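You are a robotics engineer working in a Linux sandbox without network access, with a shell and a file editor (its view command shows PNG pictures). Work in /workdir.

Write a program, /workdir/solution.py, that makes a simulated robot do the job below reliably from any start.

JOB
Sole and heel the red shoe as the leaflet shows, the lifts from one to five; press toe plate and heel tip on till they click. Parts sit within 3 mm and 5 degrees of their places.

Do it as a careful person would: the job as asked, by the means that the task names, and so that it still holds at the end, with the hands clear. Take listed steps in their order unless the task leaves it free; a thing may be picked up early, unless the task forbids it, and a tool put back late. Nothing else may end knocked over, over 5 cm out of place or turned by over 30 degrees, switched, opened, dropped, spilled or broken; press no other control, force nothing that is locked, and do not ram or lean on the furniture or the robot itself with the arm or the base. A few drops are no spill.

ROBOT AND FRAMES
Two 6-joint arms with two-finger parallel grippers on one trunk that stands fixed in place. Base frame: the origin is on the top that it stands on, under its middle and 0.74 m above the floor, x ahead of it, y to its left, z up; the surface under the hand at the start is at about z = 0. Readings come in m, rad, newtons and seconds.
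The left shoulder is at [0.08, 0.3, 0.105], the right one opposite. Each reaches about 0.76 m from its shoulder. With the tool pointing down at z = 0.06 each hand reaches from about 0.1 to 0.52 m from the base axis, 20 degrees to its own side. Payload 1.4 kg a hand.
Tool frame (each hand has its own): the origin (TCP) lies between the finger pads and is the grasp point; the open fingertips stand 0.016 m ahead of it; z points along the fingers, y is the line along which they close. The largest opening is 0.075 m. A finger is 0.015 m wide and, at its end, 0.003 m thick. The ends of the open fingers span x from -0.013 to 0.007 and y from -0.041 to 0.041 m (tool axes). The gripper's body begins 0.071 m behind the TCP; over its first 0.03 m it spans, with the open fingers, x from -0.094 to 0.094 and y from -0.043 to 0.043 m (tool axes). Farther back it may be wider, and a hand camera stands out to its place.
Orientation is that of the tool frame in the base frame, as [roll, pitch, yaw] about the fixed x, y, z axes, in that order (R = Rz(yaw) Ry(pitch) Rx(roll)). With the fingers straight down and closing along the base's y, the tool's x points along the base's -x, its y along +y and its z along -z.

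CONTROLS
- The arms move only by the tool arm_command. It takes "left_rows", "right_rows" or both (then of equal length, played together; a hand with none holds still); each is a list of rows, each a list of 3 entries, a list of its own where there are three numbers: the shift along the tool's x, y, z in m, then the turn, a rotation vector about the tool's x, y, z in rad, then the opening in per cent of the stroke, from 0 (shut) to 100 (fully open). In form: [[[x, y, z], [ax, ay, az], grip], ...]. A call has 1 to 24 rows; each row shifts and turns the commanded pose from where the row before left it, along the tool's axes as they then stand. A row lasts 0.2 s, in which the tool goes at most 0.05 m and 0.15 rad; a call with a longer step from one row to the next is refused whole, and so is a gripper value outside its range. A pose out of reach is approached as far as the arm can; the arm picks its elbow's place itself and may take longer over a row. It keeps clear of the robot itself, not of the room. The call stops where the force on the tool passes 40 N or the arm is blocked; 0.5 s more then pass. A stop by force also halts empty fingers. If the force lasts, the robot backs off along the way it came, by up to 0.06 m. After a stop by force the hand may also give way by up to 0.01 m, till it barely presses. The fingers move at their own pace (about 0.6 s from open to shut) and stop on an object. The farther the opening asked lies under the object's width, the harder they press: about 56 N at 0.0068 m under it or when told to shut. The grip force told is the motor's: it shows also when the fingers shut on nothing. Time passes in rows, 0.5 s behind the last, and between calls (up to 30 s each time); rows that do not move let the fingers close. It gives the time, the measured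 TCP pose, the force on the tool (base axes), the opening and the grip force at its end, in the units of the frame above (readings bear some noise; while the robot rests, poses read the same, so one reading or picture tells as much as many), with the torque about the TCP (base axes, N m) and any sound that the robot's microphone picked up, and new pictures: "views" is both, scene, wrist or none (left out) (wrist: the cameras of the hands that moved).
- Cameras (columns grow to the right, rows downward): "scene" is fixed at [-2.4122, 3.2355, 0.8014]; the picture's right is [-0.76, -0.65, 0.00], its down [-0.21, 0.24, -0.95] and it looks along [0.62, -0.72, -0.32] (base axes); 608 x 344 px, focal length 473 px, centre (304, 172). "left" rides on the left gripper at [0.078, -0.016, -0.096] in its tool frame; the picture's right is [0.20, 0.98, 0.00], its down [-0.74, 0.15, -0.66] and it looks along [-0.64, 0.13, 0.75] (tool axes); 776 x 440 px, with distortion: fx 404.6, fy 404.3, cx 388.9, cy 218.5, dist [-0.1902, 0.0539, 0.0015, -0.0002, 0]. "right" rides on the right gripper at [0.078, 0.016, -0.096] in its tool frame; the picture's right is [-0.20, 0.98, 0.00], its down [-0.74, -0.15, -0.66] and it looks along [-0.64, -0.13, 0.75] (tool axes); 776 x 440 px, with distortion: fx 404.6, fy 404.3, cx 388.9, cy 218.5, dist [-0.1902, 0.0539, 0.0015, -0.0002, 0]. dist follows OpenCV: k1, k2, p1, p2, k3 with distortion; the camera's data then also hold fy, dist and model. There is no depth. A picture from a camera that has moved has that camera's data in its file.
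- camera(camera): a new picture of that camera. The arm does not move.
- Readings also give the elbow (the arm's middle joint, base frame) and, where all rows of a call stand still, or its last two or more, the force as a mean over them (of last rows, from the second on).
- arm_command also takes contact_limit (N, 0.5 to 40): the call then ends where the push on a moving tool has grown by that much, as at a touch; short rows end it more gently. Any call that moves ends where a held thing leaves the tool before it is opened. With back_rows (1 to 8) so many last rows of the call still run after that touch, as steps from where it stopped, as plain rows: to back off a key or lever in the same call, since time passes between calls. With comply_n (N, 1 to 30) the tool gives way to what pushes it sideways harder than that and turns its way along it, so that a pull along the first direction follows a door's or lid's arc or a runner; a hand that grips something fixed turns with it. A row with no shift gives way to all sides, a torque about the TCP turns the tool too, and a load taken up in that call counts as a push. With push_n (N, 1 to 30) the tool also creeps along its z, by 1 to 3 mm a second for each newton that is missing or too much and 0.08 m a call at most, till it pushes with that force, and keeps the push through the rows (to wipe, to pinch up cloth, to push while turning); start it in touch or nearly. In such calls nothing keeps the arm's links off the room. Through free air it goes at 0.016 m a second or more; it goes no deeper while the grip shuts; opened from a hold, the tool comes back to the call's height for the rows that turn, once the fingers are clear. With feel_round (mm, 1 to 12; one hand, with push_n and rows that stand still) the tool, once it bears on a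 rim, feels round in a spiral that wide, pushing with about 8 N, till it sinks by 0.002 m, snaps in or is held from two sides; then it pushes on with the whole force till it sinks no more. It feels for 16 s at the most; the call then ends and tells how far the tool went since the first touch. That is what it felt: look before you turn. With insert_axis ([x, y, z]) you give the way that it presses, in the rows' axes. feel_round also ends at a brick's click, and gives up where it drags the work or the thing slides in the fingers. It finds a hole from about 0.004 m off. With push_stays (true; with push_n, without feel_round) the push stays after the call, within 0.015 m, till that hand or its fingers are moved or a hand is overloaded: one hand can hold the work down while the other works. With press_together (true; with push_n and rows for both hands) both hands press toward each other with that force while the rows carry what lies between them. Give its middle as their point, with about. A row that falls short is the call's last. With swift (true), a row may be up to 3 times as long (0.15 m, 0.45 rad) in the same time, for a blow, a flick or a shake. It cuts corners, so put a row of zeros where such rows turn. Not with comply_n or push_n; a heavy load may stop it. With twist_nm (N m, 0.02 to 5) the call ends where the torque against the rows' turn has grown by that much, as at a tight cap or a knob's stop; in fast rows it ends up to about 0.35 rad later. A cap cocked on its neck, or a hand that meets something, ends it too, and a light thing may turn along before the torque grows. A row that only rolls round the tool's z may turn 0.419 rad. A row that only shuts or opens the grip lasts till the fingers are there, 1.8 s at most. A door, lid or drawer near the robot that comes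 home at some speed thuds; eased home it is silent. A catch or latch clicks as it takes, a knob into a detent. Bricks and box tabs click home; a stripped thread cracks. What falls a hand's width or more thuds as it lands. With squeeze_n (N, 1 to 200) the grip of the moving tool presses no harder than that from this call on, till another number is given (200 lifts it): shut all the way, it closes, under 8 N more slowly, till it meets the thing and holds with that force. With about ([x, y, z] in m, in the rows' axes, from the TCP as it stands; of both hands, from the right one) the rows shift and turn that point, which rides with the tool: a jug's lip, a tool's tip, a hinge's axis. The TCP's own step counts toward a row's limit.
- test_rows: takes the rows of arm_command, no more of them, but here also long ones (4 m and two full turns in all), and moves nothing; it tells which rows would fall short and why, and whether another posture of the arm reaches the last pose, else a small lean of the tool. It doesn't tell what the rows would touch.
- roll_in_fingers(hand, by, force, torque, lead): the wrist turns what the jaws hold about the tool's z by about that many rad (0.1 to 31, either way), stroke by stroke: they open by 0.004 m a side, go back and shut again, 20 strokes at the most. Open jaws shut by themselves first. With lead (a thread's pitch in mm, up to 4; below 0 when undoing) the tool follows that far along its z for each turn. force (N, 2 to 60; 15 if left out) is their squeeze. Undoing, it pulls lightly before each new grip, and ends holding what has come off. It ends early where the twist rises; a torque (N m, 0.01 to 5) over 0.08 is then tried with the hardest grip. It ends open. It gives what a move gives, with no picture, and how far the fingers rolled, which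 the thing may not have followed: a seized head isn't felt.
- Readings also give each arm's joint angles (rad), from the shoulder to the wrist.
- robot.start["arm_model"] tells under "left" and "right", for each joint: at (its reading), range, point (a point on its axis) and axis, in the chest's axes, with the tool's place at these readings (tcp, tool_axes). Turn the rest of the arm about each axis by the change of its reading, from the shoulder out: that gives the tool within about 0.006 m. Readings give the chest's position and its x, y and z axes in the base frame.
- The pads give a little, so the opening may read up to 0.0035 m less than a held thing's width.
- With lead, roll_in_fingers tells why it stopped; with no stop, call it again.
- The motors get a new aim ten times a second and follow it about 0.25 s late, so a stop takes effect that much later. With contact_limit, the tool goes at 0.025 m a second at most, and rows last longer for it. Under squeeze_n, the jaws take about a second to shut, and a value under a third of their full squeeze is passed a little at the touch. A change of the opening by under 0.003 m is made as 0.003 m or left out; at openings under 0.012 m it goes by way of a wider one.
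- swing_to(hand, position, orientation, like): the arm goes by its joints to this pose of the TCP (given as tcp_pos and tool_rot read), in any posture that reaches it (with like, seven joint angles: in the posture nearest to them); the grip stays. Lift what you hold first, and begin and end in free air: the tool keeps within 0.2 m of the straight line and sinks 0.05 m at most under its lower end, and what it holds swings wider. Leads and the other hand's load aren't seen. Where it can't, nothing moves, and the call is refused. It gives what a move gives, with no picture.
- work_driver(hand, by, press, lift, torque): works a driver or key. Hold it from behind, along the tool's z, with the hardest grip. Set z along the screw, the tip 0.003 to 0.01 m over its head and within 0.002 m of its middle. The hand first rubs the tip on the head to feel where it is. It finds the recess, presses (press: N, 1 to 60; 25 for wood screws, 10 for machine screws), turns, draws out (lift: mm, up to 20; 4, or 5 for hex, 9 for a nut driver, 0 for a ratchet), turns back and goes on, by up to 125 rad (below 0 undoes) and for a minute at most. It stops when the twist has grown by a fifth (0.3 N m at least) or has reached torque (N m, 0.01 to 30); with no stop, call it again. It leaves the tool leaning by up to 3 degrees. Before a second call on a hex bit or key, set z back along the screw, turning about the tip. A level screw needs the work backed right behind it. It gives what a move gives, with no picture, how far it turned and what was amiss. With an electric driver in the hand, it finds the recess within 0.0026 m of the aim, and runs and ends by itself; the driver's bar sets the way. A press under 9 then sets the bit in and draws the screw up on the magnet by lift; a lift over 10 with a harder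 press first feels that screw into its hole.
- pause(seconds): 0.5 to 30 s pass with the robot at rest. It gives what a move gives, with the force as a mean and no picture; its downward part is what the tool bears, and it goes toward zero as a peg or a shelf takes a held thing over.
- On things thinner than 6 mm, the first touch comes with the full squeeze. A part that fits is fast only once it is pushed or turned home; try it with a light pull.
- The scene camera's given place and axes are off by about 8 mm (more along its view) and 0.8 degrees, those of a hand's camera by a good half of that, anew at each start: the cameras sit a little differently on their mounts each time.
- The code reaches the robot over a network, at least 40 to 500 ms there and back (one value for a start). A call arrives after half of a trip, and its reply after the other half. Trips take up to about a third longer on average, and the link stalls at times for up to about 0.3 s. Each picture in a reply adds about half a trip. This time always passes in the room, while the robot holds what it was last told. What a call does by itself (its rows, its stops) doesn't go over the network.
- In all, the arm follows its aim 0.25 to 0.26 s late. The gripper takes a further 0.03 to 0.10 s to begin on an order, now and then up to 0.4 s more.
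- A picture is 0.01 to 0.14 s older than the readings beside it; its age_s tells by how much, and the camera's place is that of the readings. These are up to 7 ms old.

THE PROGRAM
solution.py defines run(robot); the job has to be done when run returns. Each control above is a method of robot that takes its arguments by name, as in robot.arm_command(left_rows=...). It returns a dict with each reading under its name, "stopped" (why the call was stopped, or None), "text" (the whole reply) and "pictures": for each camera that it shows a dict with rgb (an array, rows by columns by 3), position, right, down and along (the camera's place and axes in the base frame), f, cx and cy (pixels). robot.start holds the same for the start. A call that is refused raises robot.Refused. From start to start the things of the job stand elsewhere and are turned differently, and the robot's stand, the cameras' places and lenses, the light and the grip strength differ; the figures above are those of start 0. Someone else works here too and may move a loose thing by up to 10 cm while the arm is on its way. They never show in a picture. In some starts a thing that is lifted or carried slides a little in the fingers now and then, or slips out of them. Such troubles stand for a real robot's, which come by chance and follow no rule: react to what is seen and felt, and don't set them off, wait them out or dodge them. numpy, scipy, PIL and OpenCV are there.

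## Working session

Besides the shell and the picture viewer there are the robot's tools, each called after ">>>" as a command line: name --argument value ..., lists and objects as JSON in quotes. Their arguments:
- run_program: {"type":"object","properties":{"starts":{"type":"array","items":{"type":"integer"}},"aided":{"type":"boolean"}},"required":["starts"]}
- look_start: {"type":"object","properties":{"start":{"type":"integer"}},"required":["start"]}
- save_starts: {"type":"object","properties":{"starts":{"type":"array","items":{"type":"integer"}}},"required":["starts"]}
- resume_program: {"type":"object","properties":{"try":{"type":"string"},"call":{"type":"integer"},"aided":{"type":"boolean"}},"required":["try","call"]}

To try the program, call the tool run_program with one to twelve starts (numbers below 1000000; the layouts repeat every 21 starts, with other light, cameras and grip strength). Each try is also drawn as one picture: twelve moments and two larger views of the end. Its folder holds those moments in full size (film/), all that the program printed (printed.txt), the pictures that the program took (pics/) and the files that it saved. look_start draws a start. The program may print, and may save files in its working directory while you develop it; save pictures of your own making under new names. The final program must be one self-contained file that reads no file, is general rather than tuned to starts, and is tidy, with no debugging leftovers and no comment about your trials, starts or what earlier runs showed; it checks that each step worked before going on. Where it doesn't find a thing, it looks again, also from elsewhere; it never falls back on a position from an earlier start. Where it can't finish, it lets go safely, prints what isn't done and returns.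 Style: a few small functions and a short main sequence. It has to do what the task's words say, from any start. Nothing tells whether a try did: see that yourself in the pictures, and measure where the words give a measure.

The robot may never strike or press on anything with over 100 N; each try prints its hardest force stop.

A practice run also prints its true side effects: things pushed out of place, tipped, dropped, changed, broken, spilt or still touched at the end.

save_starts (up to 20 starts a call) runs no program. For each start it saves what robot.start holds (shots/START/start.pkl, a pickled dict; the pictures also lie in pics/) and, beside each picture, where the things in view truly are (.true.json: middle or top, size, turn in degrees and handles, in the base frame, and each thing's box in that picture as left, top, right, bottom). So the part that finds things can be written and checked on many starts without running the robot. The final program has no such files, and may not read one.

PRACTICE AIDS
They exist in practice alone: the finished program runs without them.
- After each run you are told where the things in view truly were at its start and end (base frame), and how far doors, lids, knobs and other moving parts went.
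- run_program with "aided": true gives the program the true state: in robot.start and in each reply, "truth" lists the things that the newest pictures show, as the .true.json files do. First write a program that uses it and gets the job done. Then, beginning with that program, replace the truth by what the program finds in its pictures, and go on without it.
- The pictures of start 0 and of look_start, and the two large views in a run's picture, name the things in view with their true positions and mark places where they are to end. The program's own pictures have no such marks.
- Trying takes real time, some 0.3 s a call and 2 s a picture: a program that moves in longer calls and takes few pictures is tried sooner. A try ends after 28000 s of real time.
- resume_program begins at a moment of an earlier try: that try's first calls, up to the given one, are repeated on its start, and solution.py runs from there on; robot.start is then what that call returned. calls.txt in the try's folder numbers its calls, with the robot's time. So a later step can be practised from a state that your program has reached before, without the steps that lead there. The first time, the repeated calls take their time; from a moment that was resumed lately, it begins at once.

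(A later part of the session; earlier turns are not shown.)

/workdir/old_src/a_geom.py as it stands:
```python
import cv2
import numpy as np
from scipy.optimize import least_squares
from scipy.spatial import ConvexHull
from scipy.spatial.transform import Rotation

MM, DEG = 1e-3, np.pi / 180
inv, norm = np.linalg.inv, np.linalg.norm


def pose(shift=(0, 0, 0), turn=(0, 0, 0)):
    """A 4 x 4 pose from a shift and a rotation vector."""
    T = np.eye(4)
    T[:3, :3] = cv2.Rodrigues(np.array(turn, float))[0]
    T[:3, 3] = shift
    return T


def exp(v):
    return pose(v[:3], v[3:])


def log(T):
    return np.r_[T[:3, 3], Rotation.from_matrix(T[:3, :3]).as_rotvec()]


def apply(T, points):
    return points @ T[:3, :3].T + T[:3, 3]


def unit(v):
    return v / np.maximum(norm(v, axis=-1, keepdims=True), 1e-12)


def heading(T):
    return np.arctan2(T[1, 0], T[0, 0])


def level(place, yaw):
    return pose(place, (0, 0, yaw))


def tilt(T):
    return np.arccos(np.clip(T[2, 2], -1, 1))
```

>>> run_program --starts '[2,13,1,6,7,8]' --aided true

```text
start 2: the program ran to its end; ended at 1181 s after 633 calls; force stops 0; side effects: none; picture: runs/020_start2/film.png
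truly, at the start (base frame, m): shank middle [0.297, 0.48, 0.039], turned -102.0 degrees; leather sole middle [0.393, 0.405, 0.04], turned -102.0 degrees; heel lift middle [0.44, -0.192, 0.023], turned -98.0 degrees; heel lift middle [0.368, -0.09, 0.023], turned -98.0 degrees; heel lift middle [0.536, -0.113, 0.023], turned -98.0 degrees; heel lift middle [0.355, -0.183, 0.023], turned -98.0 degrees; heel lift middle [0.452, -0.103, 0.023], turned -98.0 degrees; rubber heel tip middle [0.524, -0.206, 0.023], turned -98.0 degrees; parts board middle [0.335, 0.418, 0.027], turned -102.0 degrees; parts board middle [0.445, -0.151, 0.01], turned -98.0 degrees; leaflet middle [0.612, 0.226, 0.133], turned -89.0 degrees
truly, at the end (base frame, m): cork filler middle [0.201, 0.396, 0.008], turned -74.0 degrees; leather sole middle [0.393, 0.405, 0.04], turned -102.0 degrees; heel lift middle [0.44, -0.192, 0.023], turned -98.0 degrees; heel lift middle [0.368, -0.09, 0.023], turned -98.0 degrees; heel lift middle [0.536, -0.113, 0.023], turned -98.0 degrees; heel lift middle [0.355, -0.183, 0.023], turned -98.0 degrees; heel lift middle [0.452, -0.103, 0.023], turned -98.0 degrees; toe plate middle [0.263, 0.317, 0.022], turned -102.0 degrees; rubber heel tip middle [0.524, -0.206, 0.023], turned -98.0 degrees; parts board middle [0.335, 0.418, 0.027], turned -102.0 degrees; parts board middle [0.445, -0.151, 0.01], turned -98.0 degrees; leaflet middle [0.612, 0.226, 0.133], turned -89.0 degrees
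The cork filler slipped from the fingers.
The cork filler is not where it was.
The cork filler is not where it was.
The cork filler is not where it was.
The cork filler is not where it was.
The cork filler is not where it was.
The cork filler is not where it was.
The cork filler is not where it was.
Stopped: the cork filler lies out of reach. Not done: cork filler, sole, toe plate, lift 1, lift 2, lift 3, lift 4, lift 5, heel tip.
cpu 344

start 13: the program ran to its end; ended at 713 s after 288 calls; force stops 1, the hardest at 50 N; side effects: none; picture: runs/020_start13/film.png
truly, at the start (base frame, m): leather sole middle [0.384, 0.41, 0.04], turned -62.0 degrees; toe plate middle [0.344, 0.259, 0.022], turned -62.0 degrees; parts board middle [0.332, 0.382, 0.027], turned -62.0 degrees; leaflet middle [0.622, 0.236, 0.133], turned -88.0 degrees; parts board middle [0.229, -0.153, 0.01], turned -92.0 degrees
truly, at the end (base frame, m): leather sole middle [0.384, 0.41, 0.04], turned -62.0 degrees; heel lift middle [0.316, -0.107, 0.023], turned -92.0 degrees; rubber heel tip middle [0.312, -0.201, 0.023], turned -92.0 degrees; parts board middle [0.332, 0.382, 0.027], turned -62.0 degrees; parts board middle [0.229, -0.153, 0.01], turned -92.0 degrees; leaflet middle [0.622, 0.236, 0.133], turned -88.0 degrees
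The left arm did not get through.
Stopped: the shank is not to be seen. Not done: shank, cork filler, sole, toe plate, lift 1, lift 2, lift 3, lift 4, lift 5, heel tip.
cpu 167

start 1: the program ran to its end; ended at 535 s after 369 calls; force stops 0; side effects: none; picture: runs/020_start1/film.png
truly, at the start (base frame, m): leather sole middle [0.401, 0.406, 0.04], turned -76.0 degrees; heel lift middle [0.386, -0.195, 0.023], turned -113.0 degrees; heel lift middle [0.499, -0.145, 0.023], turned -113.0 degrees; heel lift middle [0.421, -0.112, 0.023], turned -113.0 degrees; toe plate middle [0.323, 0.269, 0.022], turned -76.0 degrees; rubber heel tip middle [0.463, -0.231, 0.023], turned -113.0 degrees; parts board middle [0.344, 0.392, 0.027], turned -76.0 degrees; parts board middle [0.402, -0.157, 0.01], turned -113.0 degrees; leaflet middle [0.61, 0.215, 0.133], turned -93.0 degrees
truly, at the end (base frame, m): leather sole middle [0.338, 0.115, 0.139], turned -90.0 degrees; heel lift middle [0.386, -0.195, 0.023], turned -113.0 degrees; heel lift middle [0.343, -0.077, 0.023], turned -113.0 degrees; heel lift middle [0.499, -0.145, 0.023], turned -113.0 degrees; heel lift middle [0.307, -0.163, 0.023], turned -113.0 degrees; heel lift middle [0.421, -0.112, 0.023], turned -113.0 degrees; toe plate middle [0.258, 0.084, 0.002], turned -71.0 degrees; rubber heel tip middle [0.463, -0.231, 0.023], turned -113.0 degrees; parts board middle [0.344, 0.392, 0.027], turned -76.0 degrees; parts board middle [0.402, -0.157, 0.01], turned -113.0 degrees; leaflet middle [0.61, 0.215, 0.133], turned -93.0 degrees
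The toe plate is not where it was.
Stopped: the toe plate lies out of reach. Not done: toe plate, lift 1, lift 2, lift 3, lift 4, lift 5, heel tip.
cpu 71

start 6: the program ran to its end; ended at 1394 s after 908 calls; force stops 2, the hardest at 62 N; side effects: none; picture: runs/020_start6/film.png
truly, at the start (base frame, m): shank middle [0.227, 0.416, 0.039], turned -75.0 degrees; cork filler middle [0.256, 0.314, 0.022], turned -75.0 degrees; leather sole middle [0.346, 0.394, 0.04], turned -75.0 degrees; heel lift middle [0.278, -0.15, 0.023], turned -73.0 degrees; heel lift middle [0.169, -0.088, 0.023], turned -73.0 degrees; heel lift middle [0.251, -0.064, 0.023], turned -73.0 degrees; toe plate middle [0.271, 0.256, 0.022], turned -75.0 degrees; rubber heel tip middle [0.36, -0.127, 0.023], turned -73.0 degrees; parts board middle [0.289, 0.378, 0.027], turned -75.0 degrees; leaflet middle [0.571, 0.149, 0.133], turned -94.0 degrees; parts board middle [0.265, -0.11, 0.01], turned -73.0 degrees
truly, at the end (base frame, m): leather sole middle [0.339, 0.115, 0.139], turned -90.0 degrees; heel lift middle [0.341, 0.2, 0.127], turned -88.0 degrees; heel lift middle [0.341, 0.199, 0.133], turned -88.0 degrees; heel lift middle [0.341, 0.199, 0.139], turned -88.0 degrees; heel lift middle [0.341, 0.198, 0.145], turned -88.0 degrees; heel lift middle [0.341, 0.197, 0.151], turned -90.0 degrees; rubber heel tip middle [0.341, 0.196, 0.158], turned -90.0 degrees; parts board middle [0.289, 0.378, 0.027], turned -75.0 degrees; parts board middle [0.265, -0.11, 0.01], turned -73.0 degrees; leaflet middle [0.571, 0.149, 0.133], turned -94.0 degrees
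The left arm did not get through.
The heel tip is not where it was.
cpu 162

start 7: the program ran to its end; ended at 911 s after 600 calls; force stops 4, the hardest at 58 N; side effects: none; picture: runs/020_start7/film.png
truly, at the start (base frame, m): cork filler middle [0.262, 0.359, 0.022], turned -93.0 degrees; leather sole middle [0.372, 0.407, 0.04], turned -93.0 degrees; heel lift middle [0.215, -0.125, 0.023], turned -84.0 degrees; heel lift middle [0.12, -0.044, 0.023], turned -84.0 degrees; heel lift middle [0.289, -0.026, 0.023], turned -84.0 degrees; heel lift middle [0.131, -0.137, 0.023], turned -84.0 degrees; heel lift middle [0.205, -0.036, 0.023], turned -84.0 degrees; leaflet middle [0.562, 0.273, 0.133], turned -89.0 degrees; parts board middle [0.313, 0.41, 0.027], turned -93.0 degrees; parts board middle [0.21, -0.084, 0.01], turned -84.0 degrees
truly, at the end (base frame, m): leather sole middle [0.289, 0.115, 0.139], turned -90.0 degrees; heel lift middle [0.215, -0.125, 0.023], turned -84.0 degrees; heel lift middle [0.12, -0.044, 0.023], turned -84.0 degrees; heel lift middle [0.289, -0.026, 0.023], turned -84.0 degrees; heel lift middle [0.131, -0.137, 0.023], turned -84.0 degrees; heel lift middle [0.205, -0.036, 0.023], turned -84.0 degrees; toe plate middle [0.062, 0.073, 0.002], turned -10.0 degrees; rubber heel tip middle [0.3, -0.119, 0.023], turned -84.0 degrees; parts board middle [0.313, 0.41, 0.027], turned -93.0 degrees; parts board middle [0.21, -0.084, 0.01], turned -84.0 degrees; leaflet middle [0.562, 0.273, 0.133], turned -89.0 degrees
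The left arm did not get through.
The left arm did not get through.
The toe plate slipped from the fingers.
The left arm did not get through.
Stopped: the toe plate lies out of reach. Not done: toe plate, lift 1, lift 2, lift 3, lift 4, lift 5, heel tip.
cpu 81

start 8: the program ran to its end; ended at 1024 s after 755 calls; force stops 0; side effects: none; picture: runs/020_start8/film.png
truly, at the start (base frame, m): shank middle [0.316, 0.48, 0.039], turned -95.0 degrees; cork filler middle [0.308, 0.374, 0.022], turned -95.0 degrees; leather sole middle [0.42, 0.419, 0.04], turned -95.0 degrees; heel lift middle [0.36, -0.153, 0.023], turned -78.0 degrees; heel lift middle [0.425, -0.047, 0.023], turned -78.0 degrees; rubber heel tip middle [0.444, -0.139, 0.023], turned -78.0 degrees; parts board middle [0.361, 0.424, 0.027], turned -95.0 degrees; leaflet middle [0.61, 0.225, 0.133], turned -88.0 degrees; parts board middle [0.351, -0.112, 0.01], turned -78.0 degrees
truly, at the end (base frame, m): leather sole middle [0.339, 0.115, 0.139], turned -90.0 degrees; heel lift middle [0.341, 0.2, 0.127], turned -90.0 degrees; heel lift middle [0.341, 0.199, 0.133], turned -90.0 degrees; heel lift middle [0.341, 0.198, 0.139], turned -90.0 degrees; heel lift middle [0.341, 0.198, 0.145], turned -90.0 degrees; heel lift middle [0.341, 0.196, 0.151], turned -90.0 degrees; rubber heel tip middle [0.341, 0.196, 0.158], turned -90.0 degrees; parts board middle [0.361, 0.424, 0.027], turned -95.0 degrees; parts board middle [0.351, -0.112, 0.01], turned -78.0 degrees; leaflet middle [0.61, 0.225, 0.133], turned -88.0 degrees
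cpu 133
```

```bash
cd /workdir; wc -l src/*; cat build.sh; cat src/a_geom.py src/b_shape.py
```

```text
   90 src/a_geom.py
  238 src/b_shape.py
  225 src/c_vision.py
  166 src/d_arm.py
  226 src/e_world.py
   56 src/f_route.py
  362 src/g_job.py
  118 src/z_dev.py
 1481 total
#!/bin/bash
# ./build.sh [dev]
cd /workdir
python - "$@" <<'PY'
import glob,sys
fs=sorted(glob.glob('src/[a-y]_*.py'))+(['src/z_dev.py'] if 'dev' in sys.argv else [])
s='\n\n\n'.join(open(f).read().strip('\n') for f in fs)+'\n'
for a in sys.argv[1:]:
    if a.endswith('.py'): s+=open(a).read()
open('solution.py','w').write(s);compile(s,'solution.py','exec');print(len(s.split('\n')),'lines')
PY
"""Sole and heel the red shoe.

The hand cameras fit edge models of the shoe, the parts and the fingers. All sightings together calibrate the
arms as the work goes on. The left hand sets every part; the right hand brings it those that it cannot reach.
"""
from collections import namedtuple
from contextlib import suppress
from functools import lru_cache
from itertools import combinations, product
from types import SimpleNamespace

import cv2
import numpy as np
from scipy.linalg import block_diag
from scipy.spatial import ConvexHull
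from scipy.spatial.transform import Rotation

MM, DEG = 1e-3, np.pi / 180
inv, norm = np.linalg.inv, np.linalg.norm


class Failed(Exception):
    """A step that could not be done."""


class Missed(Failed):
    """A step went wrong in a way that another try can make good."""


# ---------------------------------------------------------------- poses

def pose(shift=(0, 0, 0), turn=(0, 0, 0)):
    """A 4 x 4 pose from a shift and a rotation vector."""
    T = np.eye(4)
    T[:3, :3] = cv2.Rodrigues(np.array(turn, float))[0]
    T[:3, 3] = shift
    return T


def exp(v):
    return pose(v[:3], v[3:])


def log(T):
    R = T[:3, :3]
    sine = np.array([R[2, 1] - R[1, 2], R[0, 2] - R[2, 0], R[1, 0] - R[0, 1]]) / 2
    angle = np.arctan2(norm(sine), (R.trace() - 1) / 2)
    return np.r_[T[:3, 3], angle * unit(sine) if angle < 3 else Rotation.from_matrix(R).as_rotvec()]


def adjoint(T):
    """Carries a small motion from the frame T into the frame that T is given in."""
    (x, y, z), A = T[:3, 3], np.zeros((6, 6))
    A[:3, :3] = A[3:, 3:] = T[:3, :3]
    A[:3, 3:] = np.array([[0, -z, y], [z, 0, -x], [-y, x, 0]]) @ T[:3, :3]
    return A


def apply(T, points):
    return points @ T[:3, :3].T + T[:3, 3]


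def unit(v):
    return v / np.maximum(norm(v, axis=-1, keepdims=True), 1e-12)


def level(place, yaw):
    return pose(place, (0, 0, yaw))


def up(height):
    return pose((0, 0, height))


def heading(T):
    return np.arctan2(T[1, 0], T[0, 0])


def tilt(T):
    return np.arccos(np.clip(T[2, 2], -1, 1))


def pointing(yaw, lean):
    """The tool pointing down, its camera facing along yaw and its fingers leaning forward by lean."""
    return level((0, 0, 0), yaw) @ pose(turn=(0, np.pi - lean, 0))


def spread(shift, turn):
    """Six sizes of a motion, from mm and degrees."""
    return np.r_[np.broadcast_to(shift, 3) * MM, np.broadcast_to(turn, 3) * DEG]
# ---------------------------------------------------------------- shapes

class Shape:
    """Edge points and convex solids of a thing. It is drawn in mm and kept in m."""

    def __init__(self):
        self.points, self.tangents, self.walls = np.zeros((3, 0, 3))
        self.radii, self.owners, self.solids = np.zeros(0), np.zeros(0, int), []

    def line(self, corners, wall=0, radius=0., gap=2., owner=0):
        """Edges through the corners. With a wall they show only from that side (1: right, -1: left)."""
        corners = np.array(corners, float) * MM
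        for a, b in zip(corners, corners[1:]):
            n = max(1, round(norm(b - a) / MM / gap))
            self.points = np.r_[self.points, a + (np.arange(n)[:, None] + 0.5) / n * (b - a)]
            self.tangents = np.r_[self.tangents, [unit(b - a)] * n]
            self.walls = np.r_[self.walls, [wall * unit(np.cross(b - a, [0, 0, 1]))] * n]
            self.radii = np.r_[self.radii, [radius * MM] * n]
            self.owners = np.r_[self.owners, [owner] * n]
        return self

    def ring(self, x, y, z, radius, owner=0):
        angles = np.linspace(0, 2 * np.pi, 13)
        return self.line([(x + radius * np.cos(a), y + radius * np.sin(a), z) for a in angles], gap=9, owner=owner)

    def solid(self, corners):
        corners = np.array(corners, float) * MM
        self.solids.append((0, np.unique(ConvexHull(corners).equations.round(5), axis=0), corners))
        return self

    def add(self, other, T):
        """Take in another shape that stands at T."""
        first = 1 + self.owners.max(initial=-1)
        self.points = np.r_[self.points, apply(T, other.points)]
        self.tangents = np.r_[self.tangents, other.tangents @ T[:3, :3].T]
        self.walls = np.r_[self.walls, other.walls @ T[:3, :3].T]
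        self.radii, self.owners = np.r_[self.radii, other.radii], np.r_[self.owners, other.owners + first]
        self.solids += [(owner + first, planes @ inv(T), apply(T, corners)) for owner, planes, corners in other.solids]
        return self

    def distances(self, points):
        """About how far each of the points is from the solids."""
        return np.min([(points @ planes[:, :3].T + planes[:, 3]).max(1) for _, planes, _ in self.solids], axis=0)


# The shoe's frame: the origin is the foot of the rear heel pin, x points to the toe, z up.
BENDS, SHOE_HEIGHT, BLOCK_HEIGHT, BOARD_HEIGHT = (42.1, 114), 118.7 * MM, 20 * MM, 8 * MM
HEEL_PINS, TOE_PINS = [(0, 0), (24, 0)], [(189.2, 4.6), (189.2, -16.5)]
WELT = [(-22.2, -0.6), (-21.8, -5.3), (-20.9, -10), (-15.7, -15), (-7.1, -18.8), (1.9, -21.3), (11.5, -23.4),
        (23.7, -24.4), (38.4, -25), (62.4, -24.7), (74.8, -27.3), (102.1, -34.5), (121, -38.9), (136, -41.1),
        (148, -40.3), (161.9, -38.7), (174.2, -36.4), (187.9, -31.4), (197.3, -26.5), (202.9, -21.5), (205.7, -15.9),
        (206.5, -6.4), (205.6, 3.1), (202.5, 9.2), (195.9, 15.7), (184.6, 22.1), (173, 27.5), (160.6, 31.1),
        (148.5, 33.9), (135.7, 36.3), (120.5, 35.9), (104, 34.1), (89.5, 32.1), (62.5, 27.7), (38.2, 26.5),
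        (23.7, 25.2), (11.5, 23.4), (1.9, 20.8), (-6.4, 17.9), (-14, 14.3), (-19, 10.4), (-21.3, 6.5)]
POCKET = [(128.8, -26.8), (131.8, -29.7), (145.8, -29.2), (160, -27.6), (170.8, -25.6), (179.4, -22.7), (181.4, -20.7),
          (181.4, 10.6), (180, 13.1), (171, 17.4), (160.4, 20.7), (146.4, 24), (134.8, 26.2), (131.1, 25.6),
          (128.9, 23.4)]
TOE = [(181.1, -32.2), (189.6, -28.7), (196.7, -24.8), (201.5, -20.5), (204.2, -15.5), (205, -6.2), (204.1, 2.8),
       (201.4, 8.2), (194.3, 14.9), (181.2, 22.3)]
HEEL = [(0.005, 0.06), (0.019, 0.274), (0.06, 0.421), (0.137, 0.568), (0.252, 0.708), (0.396, 0.838), (0.538, 0.937),
        (0.747, 0.984), (1, 1)]


def rise(x):
    """The height of the welt along the shoe."""
    return np.interp(x, BENDS, (0, 33.9))


def draped(outline, height):
    """A closed outline laid over the welt at a height, with corners at its bends."""
    outline, corners = np.array(outline, float), []
    for a, b in zip(outline, np.roll(outline, -1, 0)):
        cuts = sorted((x - a[0]) / (b[0] - a[0]) for x in BENDS if (a[0] - x) * (b[0] - x) < 0)
        corners += [a + t * (b - a) for t in [0, *cuts]]
    corners = np.array(corners + corners[:1])
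    return np.c_[corners, rise(corners[:, 0]) + height]


def sections(corners):
    """The corners of the heel, the waist and the forepart."""
    limits = (-np.inf, *BENDS, np.inf)
    parts = [corners[(corners[:, 0] > a - 1e-6) & (corners[:, 0] < b + 1e-6)] for a, b in zip(limits, limits[1:])]
    return [part for part in parts if len(part) > 2]


def strip(x0, x1, half, r):
    """The outline of a strip with rounded corners."""
    centres = [(x1 - r, half - r), (x0 + r, half - r), (x0 + r, r - half), (x1 - r, r - half)]
    return [(x + r * np.cos(a), y + r * np.sin(a)) for k, (x, y) in enumerate(centres)
            for a in (np.arange(4) * 30 + k * 90) * DEG]


def inset(outline, by):
    outline = np.array(outline)
    inward = unit(np.roll(outline, -1, 0) - outline) @ [[0, 1], [-1, 0]]
    both = inward + np.roll(inward, 1, 0)
    return outline + by * both / (both * inward).sum(1, keepdims=True)


def heel_outline(back, half):
    side = np.array(HEEL) * (38 - back, half) + (back, 0)
    return np.r_[side * (1, -1), side[::-1]]


def boxes(*spans):
    """A shape of boxes, each given by its spans along x, y and z."""
    shape = Shape()
    for span in spans:
        shape.solid(list(product(*span)))
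    return shape


def shoe_shape():
    shape, welt = boxes(((-6, 120), (-43, 40), (-119, -108))), draped(WELT, 0)
    shape.line(welt).line(welt - (0, 0, 3.85), wall=1)
    for hollow in strip(15, 123.9, 8.8, 4.6), POCKET:
        shape.line(draped(hollow, 0)).line(draped(hollow, -3.8), wall=-1)
    for (pins, foot, top, radius), side in product([(HEEL_PINS, 4, 36, 1.95), (TOE_PINS, 37, 41, 1.45)], (1, -1)):
        for x, y in pins:
            shape.line([(x, y, foot), (x, y, top)], radius=radius * side, owner=1)
    for x, y in product((3.9, 110.1), (-32.5, 29.5)):
        shape.ring(x, y, -106.8, 4.95, owner=2)
    for top in sections(welt - (0, 0, 1)):
        shape.solid(np.r_[top, np.c_[top[:, :2], np.interp(top[:, 0], (80, 150, 208), (-62, -15, 12))]])
    return shape.solid([(30 + 20 * np.cos(a), 20 * np.sin(a), z) for a, z in product(range(6), (-60, -103))])


PINS = boxes(((-2, 2), (-2, 2), (0, 39)), ((22, 26), (-2, 2), (0, 39)))
SOLE_BOARD = boxes(((-130, 130), (-115, 115), (0, 8)), ((-100, -60), (43, 77), (0, 20)), ((34, 84), (39, 80), (0, 54)),
                   ((-103, -90), (-67, -33), (0, 20)), ((-7, -1), (-67, -33), (0, 54)), ((38, 64), (-63, -37), (0, 20)),
                   ((104, 118), (-64, -36), (0, 20)))
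HEEL_BOARD = boxes(((-88, 88), (-125, 125), (0, 8)),
                   *[((x - 17, x + 17), (y - 13, y + 13), (0, 20)) for x, y in product((-46, 46), (-85, 0, 85))])


def finger_shape(width):
    """The outlines of the fingers and the solids of the gripper, in the tool's frame."""
    shape, half = Shape(), width / MM / 2
    for side in 1, -1:
        def place(corners):
            return [(x, side * (y + half), z) for x, y, z in corners]
        shape.line(place([(7.2, 20.6, -42.4), (7.1, 7.62, -11), (7, 2.82, 16.05), (7, 0, 16.05), (-3.8, 0, 16),
                          (-16.9, 0.07, 1.8), (-50.8, 2.45, -35.2)]), gap=1.5)
        shape.solid(place([(x, y, 16) for x, y in product((7, -3.8), (0, 2.8))]
                          + [(7, 1, -11), (7, 7.6, -11), (-28.6, 1, -11), (-28.6, 5, -11)]))
        shape.solid(place([(7, 1, -11), (7, 7.6, -11), (-28.6, 1, -11), (-28.6, 5, -11), (7, 24, -50), (7, 26, -62),
                           (7, 3, -62), (-75, 3, -62), (-75, 8, -62)]))
        shape.solid(place(product((-5, 9), (-half - 25, 27), (-80, -64))))
    return shape.solid(list(product((-94, 7), (-45, 45), (-100, -71))))


@lru_cache
def hand_points(width):
    """Points all over the hand with its motor and camera, in the tool's frame, and the room that each one needs."""
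    body = boxes(((-94, 12), (-45, 45), (-100, -62)), ((-45, 28), (-28, 28), (-190, -100)), ((60, 100), (-38, 38), (-130, -84)))
    solids = finger_shape(width).solids[:-1] + body.solids
    points = np.concatenate([np.linspace(a, b, 13) for _, _, corners in solids for a, b in combinations(corners, 2)])
    cells = (points / np.where(points[:, 2:] > 0, 0.002, 0.009)).round()
    points = points[np.unique(np.c_[cells, points[:, 2] > 0], axis=0, return_index=True)[1]]
    return points, np.interp(points[:, 2], (-0.05, 0.005), (0.006, 0.0015))


Grip = namedtuple("Grip", "pose hold width")
BITE = 1.4 * MM


class Part:
    """A part of the kit. Its frame lies on its underside, at the first of its holds.

    floor: the height of the underside over the welt once it is seated.
    holds: places in the shoe's frame where it can be pinched, and whether across the shoe. It is set by the first.
    entry, rim: how far over its seat it meets its pins, and then a rim or further pins.
    colour: the logarithms of red over green, blue over green, and green.
    home: its board and its place on that.
    """

    def __init__(self, name, outline, thick, floor, holes, holds, entry, rim, colour, home, clicks=False):
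        self.name, self.colour, self.clicks, self.across = name, np.array(colour), clicks, holds[0][2]
        self.thick, self.floor, self.entry, self.rim = thick * MM, floor * MM, entry * MM, rim * MM

        def underside(x, y):
            return np.array([x, y, rise(x) + floor]) * MM

        self.seat = pose(underside(*holds[0][:2]))
        shape, top = Shape(), draped(outline, floor + thick)
        shape.line(top).line(top - (0, 0, thick), wall=1)
        for x, y in holes:
            shape.ring(x, y, rise(x) + floor + thick, 2.15 if clicks else 2.5)
        for corners in sections(top):
            shape.solid(np.r_[corners, corners - (0, 0, thick)])
        self.shape = Shape().add(shape, inv(self.seat))
        self.face = apply(inv(self.seat), draped(inset(outline, 3), floor + thick) * MM)
        self.pins = np.array([underside(x, y) - self.seat[:3, 3] for x, y in holes]).reshape(-1, 3)
        self.foot = -self.shape.points[:, 2].min()
        self.board, self.home = home[0], pose((home[1] * MM, home[2] * MM, BLOCK_HEIGHT + self.foot))
        self.holds = [self.pinch(inv(self.seat) @ level(underside(x, y), np.pi if across else np.pi / 2))
                      for x, y, across in holds]

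    def pinch(self, frame):
        """Centre a frame between fingers that close along its y; give it with the width there."""
        points = apply(inv(frame), self.shape.points)
        sides = points[np.abs(points[:, 0]) < 5 * MM, 1]
        return frame @ pose((0, (sides.min() + sides.max()) / 2, 0)), np.ptp(sides)

    def grip(self, lean, cant=0, hold=0, turn=0):
        """The tool's pose in the part's frame. The fingertips end a bite above the underside, or lower if canted."""
        frame, width = self.holds[hold]
        T = frame @ level((0, 0, 0), turn) @ pose(turn=(cant, 0, 0)) @ pointing(0, lean) @ pose((-2 * MM, 0, -16 * MM))
        x, _, z = apply(self.seat @ T, np.array([(7, 0, 16), (-3.8, 0, 16)]) * MM).T
        over = z - rise(x / MM) * MM - self.floor
        return Grip(up(BITE - over.min() - abs(np.tan(cant)) * width / 2) @ T, frame, width)

    def setting_grips(self):
        """The grips in which it can be set, the best first."""
        return [self.grip((-lean if self.across else lean) * DEG) for lean in (15, 18, 21, 24, 28, 32, 12)]


def heel_part(name, back, half, thick, floor, holes, colour, home):
    return Part(name, heel_outline(back, half), thick, floor, holes, [((38 + back) / 2, 0, False), (30, 0, True)],
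                39.3 - floor, 2, colour, (HEEL_BOARD, *home), clicks=not holes)


SHANK = Part("shank", strip(16.1, 122.8, 7.9, 3.8), 3.45, -3.8, HEEL_PINS[1:], [(58, 0, True), (90, 0, True), (33, 0, True)],
             43.1, 3.8, (-0.03, 0.04, 4.95), (SOLE_BOARD, -65.3, -49.6))
CORK = Part("cork filler", inset(POCKET, 1.2), 3.65, -3.8, [], [(155, -3, False), (142, -2, True)],
            3.8, 3.8, (0.39, -0.56, 4.6), (SOLE_BOARD, 52.5, -49.3))
SOLE = Part("sole", inset(WELT, -0.5), 4.87, 0.15, HEEL_PINS + TOE_PINS, [(58, 1.2, True), (33, 0.6, True)],
            39.2, 8, (0.27, -0.4, 5.05), (SOLE_BOARD, -35, 63.4))
TOE_PLATE = Part("toe plate", TOE, 4.05, 5.15, TOE_PINS, [(193, -6, False)],
                 4, 0, (0.26, -1.4, 4.55), (SOLE_BOARD, 112.8, -49.6), clicks=True)
LIFTS = [heel_part("lift 1", -23, 25, 5.9, 5.15, HEEL_PINS, (0.63, -0.56, 3.9), (42.3, 0)),
         heel_part("lift 2", -21.7, 23.8, 5.9, 11.15, HEEL_PINS, (0.1, -0.19, 5.26), (-49.3, -85.5)),
         heel_part("lift 3", -20.5, 22.6, 5.9, 17.2, HEEL_PINS, (1.24, -0.17, 3.75), (-49.6, 85)),
         heel_part("lift 4", -19.4, 21.65, 5.9, 23.2, HEEL_PINS, (0.32, -0.49, 4.88), (43.3, -85.3)),
         heel_part("lift 5", -18.1, 20.4, 5.9, 29.25, HEEL_PINS, (0.02, -0.02, 4.7), (-48.6, 0))]
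HEEL_TIP = heel_part("heel tip", -17.1, 19.2, 6.35, 35.4, [], (0.06, 0.1, 2.95), (44, 85.2))
HEEL_PARTS = [*LIFTS, HEEL_TIP]
PARTS = [SHANK, CORK, SOLE, TOE_PLATE, *HEEL_PARTS]
```

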